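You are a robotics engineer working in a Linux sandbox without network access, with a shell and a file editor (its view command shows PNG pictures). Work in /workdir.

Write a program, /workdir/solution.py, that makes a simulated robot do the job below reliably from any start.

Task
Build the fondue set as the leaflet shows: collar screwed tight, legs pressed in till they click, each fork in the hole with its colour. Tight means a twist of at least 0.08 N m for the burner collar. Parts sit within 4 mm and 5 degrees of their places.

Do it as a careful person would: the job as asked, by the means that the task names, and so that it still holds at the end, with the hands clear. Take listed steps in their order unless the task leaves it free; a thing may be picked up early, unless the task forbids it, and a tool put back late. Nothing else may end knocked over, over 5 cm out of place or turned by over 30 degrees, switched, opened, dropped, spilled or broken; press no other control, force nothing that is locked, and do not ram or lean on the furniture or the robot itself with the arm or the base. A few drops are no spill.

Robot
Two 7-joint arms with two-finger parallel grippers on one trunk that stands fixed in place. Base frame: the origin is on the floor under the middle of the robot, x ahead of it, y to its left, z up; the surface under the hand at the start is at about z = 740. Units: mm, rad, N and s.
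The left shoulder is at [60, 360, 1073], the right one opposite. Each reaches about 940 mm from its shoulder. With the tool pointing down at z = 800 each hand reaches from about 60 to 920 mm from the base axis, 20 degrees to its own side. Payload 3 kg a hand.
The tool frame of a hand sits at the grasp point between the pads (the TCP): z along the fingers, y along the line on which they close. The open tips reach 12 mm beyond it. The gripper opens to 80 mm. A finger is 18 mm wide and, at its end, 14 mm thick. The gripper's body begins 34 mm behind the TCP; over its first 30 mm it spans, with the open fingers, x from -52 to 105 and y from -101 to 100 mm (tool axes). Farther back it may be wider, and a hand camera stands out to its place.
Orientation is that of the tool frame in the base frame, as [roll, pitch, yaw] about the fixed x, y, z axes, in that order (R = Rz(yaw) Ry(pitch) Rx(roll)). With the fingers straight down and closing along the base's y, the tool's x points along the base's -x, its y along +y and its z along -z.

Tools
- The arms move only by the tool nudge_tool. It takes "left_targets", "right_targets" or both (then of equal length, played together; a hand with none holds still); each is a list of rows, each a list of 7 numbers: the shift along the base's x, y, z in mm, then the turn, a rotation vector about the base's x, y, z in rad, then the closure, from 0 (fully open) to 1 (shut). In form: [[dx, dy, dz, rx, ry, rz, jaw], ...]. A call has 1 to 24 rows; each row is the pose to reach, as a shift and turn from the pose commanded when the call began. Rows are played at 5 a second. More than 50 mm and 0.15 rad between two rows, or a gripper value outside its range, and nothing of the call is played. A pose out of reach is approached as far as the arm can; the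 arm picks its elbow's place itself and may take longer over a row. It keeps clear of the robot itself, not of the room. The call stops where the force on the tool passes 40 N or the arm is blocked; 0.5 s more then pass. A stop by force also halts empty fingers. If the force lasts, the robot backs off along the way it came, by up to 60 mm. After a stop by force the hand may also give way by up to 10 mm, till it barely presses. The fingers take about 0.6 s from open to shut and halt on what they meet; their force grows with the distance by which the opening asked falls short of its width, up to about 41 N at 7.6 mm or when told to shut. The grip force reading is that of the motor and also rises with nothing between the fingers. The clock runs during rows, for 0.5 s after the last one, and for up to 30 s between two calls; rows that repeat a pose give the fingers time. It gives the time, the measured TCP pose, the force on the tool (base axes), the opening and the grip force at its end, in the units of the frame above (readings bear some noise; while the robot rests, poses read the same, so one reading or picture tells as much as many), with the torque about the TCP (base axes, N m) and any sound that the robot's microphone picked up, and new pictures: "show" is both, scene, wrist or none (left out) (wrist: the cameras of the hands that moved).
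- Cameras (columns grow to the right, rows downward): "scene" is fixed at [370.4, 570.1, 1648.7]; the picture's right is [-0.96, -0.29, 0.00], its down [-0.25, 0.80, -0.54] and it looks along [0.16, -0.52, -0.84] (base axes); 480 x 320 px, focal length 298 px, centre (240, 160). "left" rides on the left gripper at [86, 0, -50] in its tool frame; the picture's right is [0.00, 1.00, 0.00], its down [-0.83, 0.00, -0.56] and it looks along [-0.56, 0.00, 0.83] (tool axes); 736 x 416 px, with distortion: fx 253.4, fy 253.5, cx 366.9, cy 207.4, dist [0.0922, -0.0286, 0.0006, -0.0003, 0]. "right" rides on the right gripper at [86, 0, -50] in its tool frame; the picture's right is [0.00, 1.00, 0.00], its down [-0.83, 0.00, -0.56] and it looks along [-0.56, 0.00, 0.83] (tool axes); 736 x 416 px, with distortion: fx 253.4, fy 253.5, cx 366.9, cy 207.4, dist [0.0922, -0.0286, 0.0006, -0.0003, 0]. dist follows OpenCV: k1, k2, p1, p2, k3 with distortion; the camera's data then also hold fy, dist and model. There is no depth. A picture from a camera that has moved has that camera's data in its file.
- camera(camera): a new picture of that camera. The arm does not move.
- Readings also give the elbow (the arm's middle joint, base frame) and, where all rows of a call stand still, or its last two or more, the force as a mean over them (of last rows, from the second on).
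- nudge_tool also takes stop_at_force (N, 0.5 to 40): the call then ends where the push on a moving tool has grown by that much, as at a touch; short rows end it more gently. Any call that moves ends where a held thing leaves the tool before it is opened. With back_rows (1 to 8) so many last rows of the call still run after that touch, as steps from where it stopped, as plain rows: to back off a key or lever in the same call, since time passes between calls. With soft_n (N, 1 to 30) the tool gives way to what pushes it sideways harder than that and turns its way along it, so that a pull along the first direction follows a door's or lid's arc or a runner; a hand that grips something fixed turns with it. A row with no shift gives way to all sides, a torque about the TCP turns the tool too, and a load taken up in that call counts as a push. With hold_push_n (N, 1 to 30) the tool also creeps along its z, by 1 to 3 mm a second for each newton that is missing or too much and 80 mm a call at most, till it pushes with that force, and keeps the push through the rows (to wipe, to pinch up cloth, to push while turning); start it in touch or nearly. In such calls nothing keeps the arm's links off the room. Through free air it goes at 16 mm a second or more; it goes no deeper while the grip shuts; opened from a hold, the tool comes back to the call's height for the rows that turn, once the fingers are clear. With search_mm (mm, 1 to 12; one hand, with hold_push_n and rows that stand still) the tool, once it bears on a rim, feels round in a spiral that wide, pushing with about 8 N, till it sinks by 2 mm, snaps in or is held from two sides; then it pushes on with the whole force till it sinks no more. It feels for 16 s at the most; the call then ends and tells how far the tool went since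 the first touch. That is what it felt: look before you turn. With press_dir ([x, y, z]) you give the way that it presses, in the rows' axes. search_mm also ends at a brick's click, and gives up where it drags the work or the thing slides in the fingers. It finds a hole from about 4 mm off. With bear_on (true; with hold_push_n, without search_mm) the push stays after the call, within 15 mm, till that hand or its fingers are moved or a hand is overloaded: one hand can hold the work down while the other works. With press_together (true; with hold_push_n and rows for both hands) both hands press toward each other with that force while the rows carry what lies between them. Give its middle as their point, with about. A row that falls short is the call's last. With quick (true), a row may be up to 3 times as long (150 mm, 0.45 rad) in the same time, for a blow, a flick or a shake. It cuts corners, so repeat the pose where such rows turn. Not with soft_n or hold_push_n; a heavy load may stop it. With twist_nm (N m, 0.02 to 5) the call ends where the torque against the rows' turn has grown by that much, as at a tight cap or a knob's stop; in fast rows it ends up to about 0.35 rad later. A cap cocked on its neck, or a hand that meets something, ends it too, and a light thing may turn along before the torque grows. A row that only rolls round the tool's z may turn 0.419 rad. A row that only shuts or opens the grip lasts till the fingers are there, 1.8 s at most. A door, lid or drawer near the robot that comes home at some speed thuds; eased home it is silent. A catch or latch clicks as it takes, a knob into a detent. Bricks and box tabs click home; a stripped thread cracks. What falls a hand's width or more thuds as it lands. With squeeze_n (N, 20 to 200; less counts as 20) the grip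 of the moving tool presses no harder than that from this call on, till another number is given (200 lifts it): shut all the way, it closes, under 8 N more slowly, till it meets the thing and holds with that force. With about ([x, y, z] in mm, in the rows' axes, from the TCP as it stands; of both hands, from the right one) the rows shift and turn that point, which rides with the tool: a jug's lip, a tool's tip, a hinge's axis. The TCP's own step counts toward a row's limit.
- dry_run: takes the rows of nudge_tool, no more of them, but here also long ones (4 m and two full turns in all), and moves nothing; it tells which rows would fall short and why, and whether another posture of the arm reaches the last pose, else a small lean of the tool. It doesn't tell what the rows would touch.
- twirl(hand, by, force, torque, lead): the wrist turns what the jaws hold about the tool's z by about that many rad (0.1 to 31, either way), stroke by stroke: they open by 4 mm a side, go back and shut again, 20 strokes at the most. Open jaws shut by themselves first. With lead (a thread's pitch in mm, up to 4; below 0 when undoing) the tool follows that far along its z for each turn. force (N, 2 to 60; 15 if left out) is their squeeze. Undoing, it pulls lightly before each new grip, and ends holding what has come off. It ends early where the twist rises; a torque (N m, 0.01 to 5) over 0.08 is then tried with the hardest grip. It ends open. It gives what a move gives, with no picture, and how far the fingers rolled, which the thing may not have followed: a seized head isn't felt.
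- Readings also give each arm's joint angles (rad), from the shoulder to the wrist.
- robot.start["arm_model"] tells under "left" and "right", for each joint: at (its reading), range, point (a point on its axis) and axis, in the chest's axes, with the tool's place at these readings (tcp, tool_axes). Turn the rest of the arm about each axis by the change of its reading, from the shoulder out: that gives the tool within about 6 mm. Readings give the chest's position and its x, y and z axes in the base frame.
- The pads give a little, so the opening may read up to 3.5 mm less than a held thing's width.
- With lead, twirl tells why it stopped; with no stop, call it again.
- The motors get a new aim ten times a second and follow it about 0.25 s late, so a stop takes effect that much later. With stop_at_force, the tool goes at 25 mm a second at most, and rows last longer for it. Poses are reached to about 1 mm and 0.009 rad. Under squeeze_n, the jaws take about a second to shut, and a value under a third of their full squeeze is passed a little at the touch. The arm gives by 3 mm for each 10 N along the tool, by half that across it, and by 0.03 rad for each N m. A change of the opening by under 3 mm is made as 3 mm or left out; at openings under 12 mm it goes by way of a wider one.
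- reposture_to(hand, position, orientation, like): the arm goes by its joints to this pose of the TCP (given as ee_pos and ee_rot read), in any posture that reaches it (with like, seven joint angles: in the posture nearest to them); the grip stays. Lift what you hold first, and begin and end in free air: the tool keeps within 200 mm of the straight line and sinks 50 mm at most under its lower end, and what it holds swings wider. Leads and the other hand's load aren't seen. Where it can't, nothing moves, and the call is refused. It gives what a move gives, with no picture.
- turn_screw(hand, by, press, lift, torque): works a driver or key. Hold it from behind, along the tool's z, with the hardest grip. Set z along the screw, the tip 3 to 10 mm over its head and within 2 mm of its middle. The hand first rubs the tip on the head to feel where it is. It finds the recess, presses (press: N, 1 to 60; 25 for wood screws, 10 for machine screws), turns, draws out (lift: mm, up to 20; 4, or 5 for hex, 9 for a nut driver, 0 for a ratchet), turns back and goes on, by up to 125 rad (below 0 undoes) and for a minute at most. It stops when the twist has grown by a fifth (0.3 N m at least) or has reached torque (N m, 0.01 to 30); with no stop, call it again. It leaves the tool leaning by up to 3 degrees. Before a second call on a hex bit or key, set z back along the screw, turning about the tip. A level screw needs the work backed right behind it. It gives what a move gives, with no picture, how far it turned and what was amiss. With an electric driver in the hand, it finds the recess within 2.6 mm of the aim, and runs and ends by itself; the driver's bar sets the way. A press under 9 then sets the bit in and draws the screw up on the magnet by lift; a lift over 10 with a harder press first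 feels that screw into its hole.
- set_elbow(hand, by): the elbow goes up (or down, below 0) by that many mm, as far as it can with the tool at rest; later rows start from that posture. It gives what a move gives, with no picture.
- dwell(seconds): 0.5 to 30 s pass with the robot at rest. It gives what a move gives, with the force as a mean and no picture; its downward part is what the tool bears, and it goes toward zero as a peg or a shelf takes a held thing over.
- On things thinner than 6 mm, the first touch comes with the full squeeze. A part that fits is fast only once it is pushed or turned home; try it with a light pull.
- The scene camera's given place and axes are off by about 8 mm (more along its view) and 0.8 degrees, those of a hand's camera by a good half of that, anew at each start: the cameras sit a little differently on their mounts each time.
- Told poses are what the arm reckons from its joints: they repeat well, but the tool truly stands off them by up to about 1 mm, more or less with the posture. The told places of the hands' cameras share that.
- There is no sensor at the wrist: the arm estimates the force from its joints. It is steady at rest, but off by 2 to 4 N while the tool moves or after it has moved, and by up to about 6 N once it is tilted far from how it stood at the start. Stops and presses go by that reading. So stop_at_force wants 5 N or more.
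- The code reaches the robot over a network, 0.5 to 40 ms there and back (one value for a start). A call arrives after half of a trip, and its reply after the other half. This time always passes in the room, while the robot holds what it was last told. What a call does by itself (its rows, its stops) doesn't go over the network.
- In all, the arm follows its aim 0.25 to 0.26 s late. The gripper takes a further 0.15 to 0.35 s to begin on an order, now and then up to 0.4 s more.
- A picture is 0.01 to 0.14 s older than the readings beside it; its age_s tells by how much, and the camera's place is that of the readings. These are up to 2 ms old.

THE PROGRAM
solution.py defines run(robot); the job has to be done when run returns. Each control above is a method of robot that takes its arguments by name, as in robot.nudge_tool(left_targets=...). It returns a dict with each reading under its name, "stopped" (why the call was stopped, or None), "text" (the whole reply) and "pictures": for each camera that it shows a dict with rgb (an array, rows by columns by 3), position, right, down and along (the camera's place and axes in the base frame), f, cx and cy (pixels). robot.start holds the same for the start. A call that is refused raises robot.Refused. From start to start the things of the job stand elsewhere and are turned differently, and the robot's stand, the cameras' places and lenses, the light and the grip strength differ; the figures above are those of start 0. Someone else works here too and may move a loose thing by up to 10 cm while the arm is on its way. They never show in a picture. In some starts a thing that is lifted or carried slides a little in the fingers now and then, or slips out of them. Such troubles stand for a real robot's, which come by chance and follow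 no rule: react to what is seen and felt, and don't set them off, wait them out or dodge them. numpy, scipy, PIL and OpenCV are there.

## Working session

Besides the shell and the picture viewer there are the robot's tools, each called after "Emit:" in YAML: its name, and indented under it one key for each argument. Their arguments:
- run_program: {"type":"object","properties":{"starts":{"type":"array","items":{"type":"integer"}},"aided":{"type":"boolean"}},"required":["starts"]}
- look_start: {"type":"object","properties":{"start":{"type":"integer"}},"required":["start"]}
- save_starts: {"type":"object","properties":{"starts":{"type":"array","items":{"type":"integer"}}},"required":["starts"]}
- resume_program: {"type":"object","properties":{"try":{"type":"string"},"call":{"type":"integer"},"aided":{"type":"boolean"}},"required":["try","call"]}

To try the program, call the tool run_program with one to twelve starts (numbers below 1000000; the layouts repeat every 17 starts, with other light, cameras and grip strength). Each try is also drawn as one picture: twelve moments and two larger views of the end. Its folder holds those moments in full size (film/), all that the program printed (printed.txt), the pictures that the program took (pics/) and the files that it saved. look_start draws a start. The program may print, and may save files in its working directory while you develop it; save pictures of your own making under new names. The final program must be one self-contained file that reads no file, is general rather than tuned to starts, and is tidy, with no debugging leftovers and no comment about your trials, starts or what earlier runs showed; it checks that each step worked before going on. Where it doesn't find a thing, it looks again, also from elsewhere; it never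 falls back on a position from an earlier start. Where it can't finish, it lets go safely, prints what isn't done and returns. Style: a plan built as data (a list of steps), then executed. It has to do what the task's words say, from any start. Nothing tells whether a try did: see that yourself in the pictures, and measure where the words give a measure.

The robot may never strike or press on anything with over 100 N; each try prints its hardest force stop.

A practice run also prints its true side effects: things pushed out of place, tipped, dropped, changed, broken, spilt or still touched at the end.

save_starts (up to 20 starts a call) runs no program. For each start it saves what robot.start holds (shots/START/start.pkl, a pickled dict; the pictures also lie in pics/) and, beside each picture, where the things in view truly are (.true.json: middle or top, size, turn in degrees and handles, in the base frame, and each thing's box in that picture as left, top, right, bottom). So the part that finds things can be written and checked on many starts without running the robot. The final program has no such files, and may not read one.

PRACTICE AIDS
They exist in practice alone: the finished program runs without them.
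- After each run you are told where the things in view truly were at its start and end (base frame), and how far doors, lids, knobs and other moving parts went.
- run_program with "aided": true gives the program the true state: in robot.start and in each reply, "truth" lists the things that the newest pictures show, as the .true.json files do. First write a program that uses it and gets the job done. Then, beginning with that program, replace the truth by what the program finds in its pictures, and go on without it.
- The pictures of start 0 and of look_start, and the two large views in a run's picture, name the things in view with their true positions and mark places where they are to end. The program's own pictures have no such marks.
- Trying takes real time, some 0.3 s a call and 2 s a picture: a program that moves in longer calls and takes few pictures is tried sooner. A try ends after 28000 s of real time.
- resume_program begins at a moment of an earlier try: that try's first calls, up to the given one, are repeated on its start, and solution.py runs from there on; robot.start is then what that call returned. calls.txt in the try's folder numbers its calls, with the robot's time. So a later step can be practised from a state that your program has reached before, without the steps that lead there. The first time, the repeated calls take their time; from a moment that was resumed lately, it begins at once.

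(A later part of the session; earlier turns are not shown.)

```bash
cd /workdir; cat src/70_job.py; cat dev/hook.py dev/fake.py dev/from.py dev/resume.sh dev/build.sh dev/show.sh dev/ed.py
```

```text
# ------------------------------------------------------------------------------------------ assembly

@dataclass(eq=False)
class Fitting:
    """Where a part belongs and how it gets there."""
    kind: Kind
    seat: np.ndarray                # the part's place in the board's frame
    entry: float                    # how far above that it is clear of what takes it
    base: tuple = (BOARD,)          # the parts on which it is lined up
    stops: tuple = (-4, 3)          # between which heights above its seat it comes to rest if it has gone in
    fasten: callable = None
    gropes: bool = True             # it may feel round for the way in
    slender: bool = False           # its own hand's camera cannot see its lower end, and it leans in its hole

    def goal(self, scene):
        return scene.board.pose @ self.seat

    def done(self, scene):
        return any(length(spot(thing.seat) - spot(self.seat)) < 1 for thing in scene.built(self.kind))

    def miss(self, scene, pose):
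        """How far a pose is from the seat: sideways, in height and in angle."""
        off, folds = inverse(self.goal(scene)) @ pose, self.kind.folds
        yaw = np.angle(np.exp(1j * folds * heading(off))) / folds if folds and not self.fasten else 0
        return length(spot(off)[:2]), spot(off)[2], np.hypot(lean(off), yaw)


def gauge_base(scene, fitting, views):
    """A guess about the board's pose, as told by the parts on which the fitting builds."""
    board, parts = scene.board, scene.built(*fitting.base)
    edges = [np.c_[apply(part.seat, part.kind.edges[:, :3]), rotate(part.seat, part.kind.edges[:, 3:6]),
                   rotate(part.seat, part.kind.edges[:, 6:9]), part.kind.edges[:, 9:]] for part in parts]
    base = Kind("base", np.concatenate([apply(part.seat, part.kind.skin) for part in parts]), edges,
                [(colour, apply(part.seat, points)) for part in parts for colour, points in part.kind.swatches])
    board_is_there = track(scene, board, views[:1], 2)
    scene.place_board(board.pose)
    guess = Guess(base, board.pose, (1.5, 1.5, 0.7, 0.003, 0.003, 0.01))
    merit = scene.fit(views, guess, *parts)
    if merit is not None and merit < PRESENT - 0.1:
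        guess.change[:] = 0
        if not board_is_there and board.doubts < 3:
            board.lost, board.doubts = True, board.doubts + 1
            raise Trouble("the board is not where it was")
    return guess


def line_up(scene, arm, fitting, seat, helpings):
    """Brings the held thing just over its seat by eye, with so many views from the other hand; returns the seat's pose."""
    thing, helper, goal = arm.held, scene.partner(arm), scene.board.pose @ seat
    for again in range(3):
        arm.move(raised(goal @ arm.grip, fitting.entry + 7), 10)
        views = [scene.look(arm)] + [scene.look(helper)] * bool(again and helpings)
        with suppress(Refusal):
            while len(views) <= helpings:
                views.append(look_at(scene, helper, spot(thing.pose), views))
        for view in views[1:]:
            view.slack = 3 * view.slack
        held, base = gauge_grip(scene, arm, views), gauge_base(scene, fitting, views)
        if len(views) > 1:
            adjust(views, [held, base], (1.8, 1.3, 1.0))
            arm.finds_held_at(held.best)
        goal = base.best @ seat
        off = inverse(raised(goal, fitting.entry + 7)) @ thing.pose
        if length(spot(off)[:2]) < 2.5 and lean(off) < 0.03:
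            break
    return goal


def insert(scene, arm, fitting):
    """Lines the held thing up over its seat and lowers it by feel; returns the seat, turned as the thing is."""
    thing, (lowest, highest) = arm.held, fitting.stops
    seat = inverse(scene.board.pose) @ bring_over(scene, arm, fitting.goal(scene), fitting.entry + 45)

    def height():
        return spot(thing.pose)[2] - spot(goal)[2]

    for attempt in range(4):
        goal = line_up(scene, arm, fitting, seat, min(fitting.slender + attempt, 2))
        for x, y, _ in np.r_[[np.zeros(3)], hoop(1.0, 0, 5), hoop(1.9, 0, 8)][:14 if fitting.slender else 1]:
            arm.move(shift(x, y, fitting.entry + 4) @ goal @ arm.grip, 5)
            arm.feel(shift(x, y, -12) @ goal @ arm.grip, 7, 2.5)
            if fitting.gropes and height() > highest:
                arm.stay(4, hold_push_n=8, search_mm=5, press_dir=[0, 0, -1])
            if lowest < height() < highest:
                park(scene, scene.partner(arm))
                return seat
            arm.move(raised(arm.pose, max(fitting.entry + 4 - height(), 4)), 8)
    raise Trouble("it does not go in")


def screw_tight(arm):
    """Screws the collar down till the twist stops it twice running."""
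    collar, arm.held, stops = arm.held, None, 0
    try:
        for _ in range(5):
            reply = arm.call("twirl", hand=arm.name, by=22, force=20, torque=0.15, lead=3)
            stops = stops + 1 if "twist at the wrist rose" in reply["text"] else 0
            if stops == 2:
                return
        raise Trouble("it does not get tight")
    finally:
        arm.held, arm.jaw = collar, 1 - arm.opening / FULL_OPENING


def press_home(arm):
    """Presses a leg down till it clicks; without a click, a light pull tells whether it is fast."""
    def clicked():
        return "snap" in arm.sounds or "click" in arm.sounds

    arm.stay(8, hold_push_n=30, press_dir=[0, 0, -1])
    if not clicked():
        arm.feel(raised(arm.pose, -26), 38, 2)
    arm.ease_off()
    if not clicked():
        start = arm.pose
        fast = arm.feel(raised(start, 7), 6, 1)
        arm.feel(start, 6, 2)
        if not fast:
            raise Trouble("it does not click")


def lean_over(scene, arm):
    """Leans a fork toward the side on which its tines leave it the least play, so that it does not topple."""
    aside = arm.pose[:3, 1] * np.sign(arm.pose[:3, 1] @ scene.board.pose[:3, 1])
    arm.move(swung(arm.pose, 0.04 * np.cross(Z, aside), spot(arm.held.pose)), 3)


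def confirm(scene, arm, fitting, thing):
    """Checks by eye that a thing sits in its place; if in doubt, from more sides."""
    views = [scene.look(arm)]
    while True:
        guess = Guess(thing.kind, thing.pose, (2, 2, 2, 0.03, 0.03, 0.05))
        merit = scene.fit(views, guess, thing) or 0
        sideways, height, angle = fitting.miss(scene, guess.best)
        if merit > PRESENT and max(sideways, abs(height)) < 3 and angle < (0.13 if fitting.slender else 0.06):
            return
        if len(views) == 3:
            thing.pose, thing.seat, thing.lost = guess.best, None, merit < PRESENT
            raise Trouble("it does not sit right")
        views.append(look_at(scene, arm, thing.centre, views[1:], (200, 260, 330)))


def fetch(scene, thing, goal):
    """Takes a thing up with a grip that suits its goal, by way of the table if need be; returns the arm."""
    for _ in range(4):
        hold, stop = plan_carry(scene, thing, goal)
        pick(scene, thing, hold)
        if stop is None:
            return hold.arm
        set_down(scene, hold.arm, stop)
    raise Trouble("no grip suits its place")


def put_in(scene, fitting, thing):
    """Builds one thing in. What has to be fastened and stands in its place already is only gripped anew."""
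    if thing.seat is not None:
        return
    sideways, height, angle = fitting.miss(scene, thing.pose)
    if fitting.fasten and sideways < 3 and height < fitting.stops[1] and angle < 0.08:
        hold = best_of(cheapest(Stance(Room(scene, arm, scene.others(thing), False), thing.kind, thing.pose, GRIPS[thing.kind])) for arm in scene.arms)
        if not hold:
            raise Trouble("no hand can take it")
        take_hold(scene, thing, hold)
        arm, seat = hold.arm, fitting.seat
    else:
        arm = fetch(scene, thing, fitting.goal(scene))
        seat = insert(scene, arm, fitting)
    try:
        if fitting.fasten:
            if min(length(spot(grip.pose) - spot(arm.grip)) for grip in GRIPS[thing.kind] if not grip.cost) > 8:
                raise Trouble("it needs a better grip")
            fitting.fasten(arm)
        if fitting.slender:
            lean_over(scene, arm)
        thing.pose, thing.seat = scene.board.pose @ seat, seat
    finally:
        if arm.held:
            let_go(arm)
    if not fitting.fasten and not fitting.slender:
        confirm(scene, arm, fitting, thing)


def nearest(things, kind, goal):
    return min((thing for thing in things if thing.kind is kind and thing.seat is None), key=lambda thing: length(thing.centre - spot(goal)))


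def build_in(scene, fittings):
    """Builds in the parts of one step; one that fails is tried again after the others."""
    for last_turn in (len(fittings) == 1, True):
        for fitting in fittings:
            if not fitting.done(scene):
                with suppress(*[Trouble] * (not last_turn)):
                    persist(scene, put_in, fitting, nearest(scene.things, fitting.kind, fitting.goal(scene)))


def move_closer(scene, thing, goal, built):
    """Moves a thing to where it can still be fetched once the built things stand."""
    hold, stop = plan_carry(scene, thing, goal, built)
    if stop is not None:
        pick(scene, thing, hold)
        set_down(scene, hold.arm, stop)


def bring_near(scene, fittings):
    """Moves those parts of the coming steps to the front that the stand and the pot would bar the way to."""
    later = list(scene.things)
    for fitting in fittings:
        goal = fitting.goal(scene)
        thing = nearest(later, fitting.kind, goal)
        later.remove(thing)
        if fitting.kind in (BOWL, RAIL):
            with suppress(Trouble):
                persist(scene, move_closer, thing, goal, later, attempts=4)
        later.append(Thing(fitting.kind, goal, fitting.seat))


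# ---------------------------------------------------------------------------------------------- plan

@dataclass
class Step:
    title: str
    action: callable
    fittings: list = ()


LEGS = [Fitting(LEG, shift(x, y, -10), 10, stops=(-4, 7), fasten=press_home) for x, y in SOCKETS]
POT_RING = [Fitting(RING, shift(z=85), 12, (LEG,))]
CHEESE_POT = [Fitting(POT, shift(z=94) @ turn(Z, np.radians(-20)), 10, (RING,), (-9, 6))]
BOWLS = [Fitting(BOWL, shift(x, -135, -RECESS_DEPTH), 12) for x in (0, 66, -66)]
FORK_RAIL = [Fitting(RAIL, shift(y=145), 16)]

PLAN = [
    Step("find the parts", lambda scene, _: survey(scene)),
    Step("set the burner bowl into the board", build_in, [Fitting(BURNER, shift(z=-RECESS_DEPTH), 12)]),
    Step("put the fuel cup into the burner bowl", build_in, [Fitting(CUP, shift(z=-8), 22, (BURNER,))]),
    Step("screw the collar tight", build_in, [Fitting(COLLAR, shift(z=9.5), 16, (BURNER, CUP), (3, 9), screw_tight, gropes=False)]),
    Step("put the snuffer on", build_in, [Fitting(SNUFFER, shift(z=28.5), 7, (COLLAR,))]),
    Step("bring far parts within reach", bring_near, LEGS + POT_RING + CHEESE_POT + BOWLS + FORK_RAIL),
    Step("press the legs in", build_in, LEGS),
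    Step("lay the ring on the legs", build_in, POT_RING),
    Step("set the pot on the ring", build_in, CHEESE_POT),
    Step("set the pickle bowls into the board", build_in, BOWLS),
    Step("set the fork rail on its pins", build_in, FORK_RAIL),
    Step("stand each fork in the hole of its colour", build_in,
         [Fitting(FORKS[colour], shift(x, 145, 0), 45, (RAIL,), (-5, 5), gropes=False, slender=True) for colour, x in reversed(RAIL_HOLES.items())]),
]


def withdraw(scene):
    """Leaves the hands empty and clear of the work."""
    for action, arm in product((put_aside, park), scene.arms):
        if action is park or arm.held:
            with suppress(Trouble):
                action(scene, arm)


def run(robot):
    scene = Scene(robot)
    for index, step in enumerate(PLAN):
        try:
            step.action(scene, step.fittings)
        except Trouble as trouble:
            print(f"Stopped, because {trouble}. Not done:", "; ".join(step.title for step in PLAN[index:]))
            break
    else:
        print("The fondue set is built.")
    withdraw(scene)


# ---- dev hooks
import pickle, time, re, os, traceback
np.set_printoptions(precision=2, suppress=True, linewidth=220)
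KINDS = {k.name: k for k in list(globals().values()) + list(FORKS.values()) if isinstance(k, Kind)}
LOG = dict(n=0, fits=[], states={}, t=0, truth={}); _T0 = time.time()
_logf = open('log.txt', 'w'); _print = print
def say(*a): _print(f'[{LOG["n"]}]', *a, file=_logf, flush=True)
def print(*a): say('!!', *a)
class Proxy:
    def __init__(s, r): s.r = r; s.start = r.start; s.Refused = r.Refused
    def __getattr__(s, name):
        def call(**k):
            LOG['n'] += 1
            try: rep = getattr(s.r, name)(**k)
            except s.r.Refused as e: say('REFUSED', name, e); raise
            LOG['t'] = rep.get('t', LOG['t'])
            for t in rep.get('truth') or []: LOG['truth'].setdefault(t['name'], []).append((LOG['n'], t))
            if name != 'camera':
                h = k.get('hand') or ('left' if 'left_targets' in k else 'right')
                extra = [l for l in rep['text'].split('\n') if not re.match(r'(t:|left_|right_|chest|stops so far|\w+ joints allow)', l) and l.strip()]
                opts = {a: b for a, b in k.items() if not a.endswith('targets') and a not in ('hand', 'position', 'orientation', 'like')}
                if extra or rep['stopped'] or set(opts) - {'stop_at_force', 'squeeze_n'} or name not in ('nudge_tool', 'reposture_to'):
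                    say(' ', name if name != 'nudge_tool' else '', h[0], opts, np.array(rep[h + '_ee_pos']), 'F', np.array(rep[h + '_ft_force']), 'op', rep[h + '_opening'], '|', re.sub(r'; the commanded pose now.*?got|\(\w+ hand\): the force on the tool changed by as much as was asked', '', ' / '.join(extra))[:400])
            if name != 'camera':
                LOG.setdefault('reads', {})[LOG['n']] = {a: b for a, b in rep.items() if a.startswith(('left_', 'right_'))}
            return rep
        return call
def _state(sc): return dict(level=sc.level, floor=sc.floor, low=sc.low, high=sc.high, things=[(t.kind.name, t.pose, t.seat) for t in sc.things], lost=[t.lost for t in sc.things],
    arms=[(a.mount, a.jaw, sc.things.index(a.held) if a.held in sc.things else None, a.grip, a.least_opening) for a in sc.arms])
def _restore(sc, st):
    sc.level, sc.floor, sc.low, sc.high = st['level'], st['floor'], st['low'], st['high']
    sc.things = [Thing(KINDS[k], p, s) for k, p, s in st['things']]; sc.board = sc.things[0]
    for t, l in zip(sc.things, st.get('lost', ())): t.lost = l
    for a, (m, j, h, g, l) in zip(sc.arms, st['arms']): a.mount, a.jaw, a.held, a.grip, a.least_opening = m, j, None if h is None else sc.things[h], g, l
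_look = Scene.look
def _l(sc, arm):
    v = _look(sc, arm); v.info = dict(n=LOG['n'], hand=arm.name, tool=v.tool, mount=v.mount, arms=[dict(a.readings, pictures=None, text=None, truth=None) for a in sc.arms[:1]][0]); return v
Scene.look = _l
_fit = Scene.fit
def _f(sc, views, g, *things):
    m = _fit(sc, views, g, *things)
    say(f'    fit {g.kind.name} x{len(views)} {-1 if m is None else m:.2f} d', g.change[:3], np.degrees(g.change[3:]).round(1))
    LOG['fits'].append(dict(n=LOG['n'], kind=g.kind.name, edges=g.kind.edges if g.kind.name not in KINDS else None, pose=g.pose, best=g.best, slack=g.slack, frame=g.frame, m=m, views=[v.info for v in views], state=_state(sc), things=[sc.things.index(t) for t in things if t in sc.things]))
    return m
Scene.fit = _f
def _wrap(name, before=None, after=None):
    f = globals()[name]
    def g(*a, **k):
        if before: before(*a, **k)
        r = f(*a, **k)
        if after: after(r, *a, **k)
        return r
    globals()[name] = g
def _dump(): pickle.dump(LOG, open('log.pkl', 'wb'))
FITTINGS = [f for st in PLAN if st.action is build_in for f in st.fittings]
def _step(sc, f, *a):
    i = FITTINGS.index(f)
    if i not in LOG['states']: LOG['states'][i] = (LOG['n'], _state(sc)); say(f'=== {i} {f.kind.name} t={LOG["t"]:.0f} real={time.time() - _T0:.0f}'); _dump()
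_wrap('put_in', _step)
def _regain(sc): LOG['states'][f'r{LOG["n"]}'] = (LOG['n'], _state(sc)); _dump()
_wrap('regain', _regain)
_wrap('find_again', None, lambda r, sc, th: say('  found again', th.kind.name, th.centre.round(1), 'lean %.0f' % np.degrees(lean(th.pose))))
_wrap('set_down', lambda sc, arm, g: say('  set down at', apply(g, [arm.held.kind.middle])[0].round()))
_wrap('take_hold', lambda sc, th, h: say('  pick', h.arm.name, th.centre.round(), 'cost %.1f' % h.cost, 'grip', spot(h.grip.pose).round(), 'z', h.grip.pose[:3, 2], 'q', h.posture),
      lambda r, sc, th, h: say('  picked: op', h.arm.opening, 'F', h.arm.reading('ft_force'), 'M', h.arm.reading('moment')))
_wrap('insert', lambda sc, arm, st: say('  insert'), lambda r, sc, arm, st: say('  inserted at', spot(inverse(sc.board.pose @ r) @ arm.held.pose), 'F', arm.reading('ft_force')))
_G = {}
_wrap('gauge_grip', lambda sc, arm, v: _G.update(g=arm.grip), lambda r, sc, arm, v: (lambda d: (length(spot(d)) > 2.5 or length(turn_between(np.eye(4), d)) > 0.04) and say('  GRIP changed', spot(d), np.degrees(turn_between(np.eye(4), d)), 'op', arm.opening))(inverse(arm.grip) @ _G['g']))
_wrap('search', None, lambda r, v, k, *a: say('    search', k.name, len(v), [round(float(m), 2) for m, _ in r]))
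_wrap('find', None, lambda r, sc, views, kind, count: say('  found', kind.name, len(views), [apply(p, [kind.middle])[0].round(1).tolist() for p in r]))
_wrap('calibrate', None, lambda r, *a: say('  calibrated %.2f' % r[0], spot(r[1]), np.degrees(heading(r[1])), [spot(m) for m in r[2].values()]))
def _load(robot, run, i):
    import glob
    L = pickle.load(open(sorted(glob.glob(f'/workdir/runs/{run}*'))[0] + '/log.pkl', 'rb')); n, st = L['states'][i]
    robot.start = LOG['start'] = L.get('start') or pickle.load(open('/workdir/shots/0/start.pkl', 'rb'))
    LOG['n'] = n; sc = Scene(robot); _restore(sc, st); sc.arms[0].readings.update(robot.dwell(seconds=0.5)); return sc
def tr(robot, arm, *names):
    r = robot.camera(camera=arm.name)
    return [(t['name'][-6:], t['centre'], t['yaw'], t['tilt']) for t in r.get('truth', []) if any(n in t['name'] for n in names)]
_run = run
def run(robot):
    LOG['start'] = {k: v for k, v in robot.start.items() if k != 'pictures'}; LOG['start']['pictures'] = {h: {k: v for k, v in p.items() if k != 'rgb'} for h, p in robot.start.get('pictures', {}).items()}
    try: (globals().get('dev_run') or _run)(Proxy(robot))
    except BaseException: e = '\n'.join(l for l in traceback.format_exc().split('\n') if not re.match(r'\s*[~^]+$', l))[-600:]; say(e); _print(e[-300:])
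    finally: say(f'END t={LOG["t"]:.0f} real={time.time() - _T0:.0f}'); _dump()
# offline kinematic run of the whole plan on the true layouts
import warnings; warnings.simplefilter("ignore")
from t11 import *
import lib, traceback
class Kin:
    class Refused(Exception): pass
    def __init__(s, sc): s.sc = sc; s.start = sc.robot.start; s.rows = 0; s.width = 0
    def camera(s, camera): return {'pictures': {camera: dict(s.start['pictures'][camera], rgb=np.zeros((8, 8, 3)))}}
    def put(s, arm, pose, q):
        n = arm.name; return {n + '_ee_pos': spot(pose), n + '_ee_rot': Rotation.from_matrix(pose[:3, :3]).as_euler('xyz'), n + '_joint angles': q, 'stopped': None, 'text': ''}
    def nudge_tool(s, **k):
        arm = s.sc.arms['right_targets' in k]; rows = np.array(k[arm.name + '_targets']); assert len(rows) <= 24
        d = np.diff(np.r_[np.zeros((1, 7)), rows], axis=0); R = Rotation.from_rotvec(np.r_[np.zeros((1, 3)), rows[:, 3:6]])
        assert length(d[:, :3]).max() <= 50 and (R[1:] * R[:-1].inv()).magnitude().max() <= .15, (length(d[:, :3]).max(), (R[1:] * R[:-1].inv()).magnitude().max())
        q = arm.joints; p0 = arm.pose; s.rows += len(rows) + 2.5
        for r in rows[np.unique(np.r_[np.arange(2, len(rows), 3), len(rows) - 1])]:
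            P = turn(r[3:6]) @ p0; P[:3, 3] = spot(p0) + r[:3]
            q, l = arm.track(P[None], q[None], 5); q = q[0]
        if l[0] < -0.02: q, l = arm.track(P[None], q[None], 12); q = q[0]
        if l[0] < -0.02: q = np.clip(q, arm.low, arm.high); P = arm.chain(q[None])[2][0]
        out = s.put(arm, P, q); op = 80 * (1 - rows[-1, 6])
        out[arm.name + '_opening'] = (arm.opening if arm.held else s.width) if rows[-1, 6] == 1 else op
        if k.get('hold_push_n') == 30: out['heard'] = 'snap'
        return out
    def reposture_to(s, hand, position, orientation, like):
        arm = s.sc.arms[hand == 'right']; return s.put(arm, arm.pose, np.array(like))
    def twirl(s, hand, **k): return {'text': 'twist at the wrist rose', 'stopped': None, hand + '_opening': 70}
def feel(arm, goal, force=8, pace=4):
    arm.play(glide(arm.pose, raised(goal, {7: 12 + 5.5 * (arm.held is not None and arm.held.kind is COLLAR), 6: 4}.get(force, 0)), 10)); return force != 8
Arm.feel = feel; Scene.fit = lambda *a: .8; Scene.expose = lambda *a: None; lib.gauge_grip = lambda sc, arm, v: Guess(arm.held.kind, arm.held.pose, (1,) * 6); lib.adjust = lambda *a: None
def fa(sc, th): th.lost = False
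lib.find_again = fa
out = []
lib.print = lambda *a: out.append('[!! ' + ' '.join(map(str, a)).replace('mishap: ', '') + ']')
_th = lib.take_hold
def th(sc, thing, h):
    sc.robot.width = h.grip.width; k = thing.kind
    out.append(f'{k.name[:3] if k in FORKS.values() else k.name.split()[-1][:3]}{h.arm.name[0].upper()}{h.cost:.1f}' + (f'({np.degrees(np.arccos(-h.grip.pose[2,2])):.0f},{h.grip.pose[2,3]:.0f})' if k in FORKS.values() else ''))
    return _th(sc, thing, h)
lib.take_hold = th
_sd = lib.set_down
def sd(*a): out.append('>'); return _sd(*a)
lib.set_down = sd
_la = lib.look_at
def la(sc, arm, point, earlier=(), *a):
    try: v = _la(sc, arm, point, earlier, *a)
    except Trouble: out.append('[noview]'); raise
    s = point - spot(v.camera); d = length(s)
    ang = np.degrees(np.arccos(abs(unit(s[:2]) @ unit((point - spot(earlier[0].camera))[:2])))) if len(earlier) else 90
    if d > 220 or ang < 50: out.append(f'{{{d:.0f},{ang:.0f}}}')
    return v
lib.look_at = la
def make(n):
    sc = cached(n); sc.robot = Kin(sc)
    for a in sc.arms: a.robot = sc.robot
    return sc
if __name__ == '__main__':
    for n in map(int, sys.argv[1:]):
        sc = make(n); out.clear(); t0 = time.time()
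        try:
            for st in PLAN[1:]: st.action(sc, st.fittings)
            withdraw(sc)
        except Exception as e: out.append('FAILED ' + (str(e) if isinstance(e, Trouble) else traceback.format_exc()[-700:]))
        o = ' '.join(out); sys.stdout.write(f'{n}: {o[o.find("snu"):] if "!!" not in o[:o.find("snu")] else o} | {sc.robot.rows / 5:.0f}s sim {time.time() - t0:.0f}s\n'.replace('leg', '')); sys.stdout.flush()
def dev_run(robot):
    sc = _load(robot, RUN, FIRST); k = 0
    for step in PLAN[1:]:
        if step.action is build_in:
            some = [f for i, f in enumerate(step.fittings, k) if FIRST <= i < LAST]; k += len(step.fittings)
            if some: build_in(sc, some)
        elif FIRST < 4 < LAST or (step is PLAN[-1] and LAST >= 20): step.action(sc, step.fittings)
    if LAST < 20: _step(sc, FITTINGS[LAST])
    else: withdraw(sc)
#!/bin/bash
# resume.sh RUN FIRST LAST [extra]
cd /workdir; echo "RUN, FIRST, LAST = '$1', $2, $3" > tmp/args.py; dev/build.sh dev/hook.py tmp/args.py dev/from.py $4
python3 -c "
import pickle,glob
print('resume at', pickle.load(open(sorted(glob.glob('runs/$1*'))[0]+'/log.pkl','rb'))['states'][$2][0])"
#!/bin/bash
# usage: build.sh [extra dev files...]
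cd /workdir; cat src/*.py "$@" > solution.py; python3 -m py_compile solution.py && wc -l solution.py
#!/bin/bash
# show.sh RUN [from call] [to call]: the log without routine pick fits
awk -F'[][]' -v a=${2:-0} -v b=${3:-99999} '/  pick /{p=1} /picked|!!/{p=0} !(p && /  fit / && $0 !~ / 0\.[0-3][0-9] d| -1.00 d/) && (($2>=a && $2<=b) || $0 !~ /^\[/)' $(ls -d /workdir/runs/$1* | head -1)/log.txt | sed -E "s, ?.? stops so far: [0-9]+. the hardest at [0-9]+ N,,g" | grep -vE "[lr] \{\} .* op [0-9.]+ *\|? *$" | sed -E 's/ +/ /g; s/\[ /[/g' | cut -c1-${W:-230}
def sub(p, *pairs):
    p = '/workdir/' + p; s = open(p).read()
    for a, b in pairs:
        assert s.count(a) == 1, (p, a, s.count(a))
        s = s.replace(a, b)
    open(p, 'w').write(s)
def between(p, a, b, new):
    p = '/workdir/' + p; s = open(p).read(); i = s.index(a); j = s.index(b, i + 1) if b else len(s)
    open(p, 'w').write(s[:i] + new + s[j:])
```

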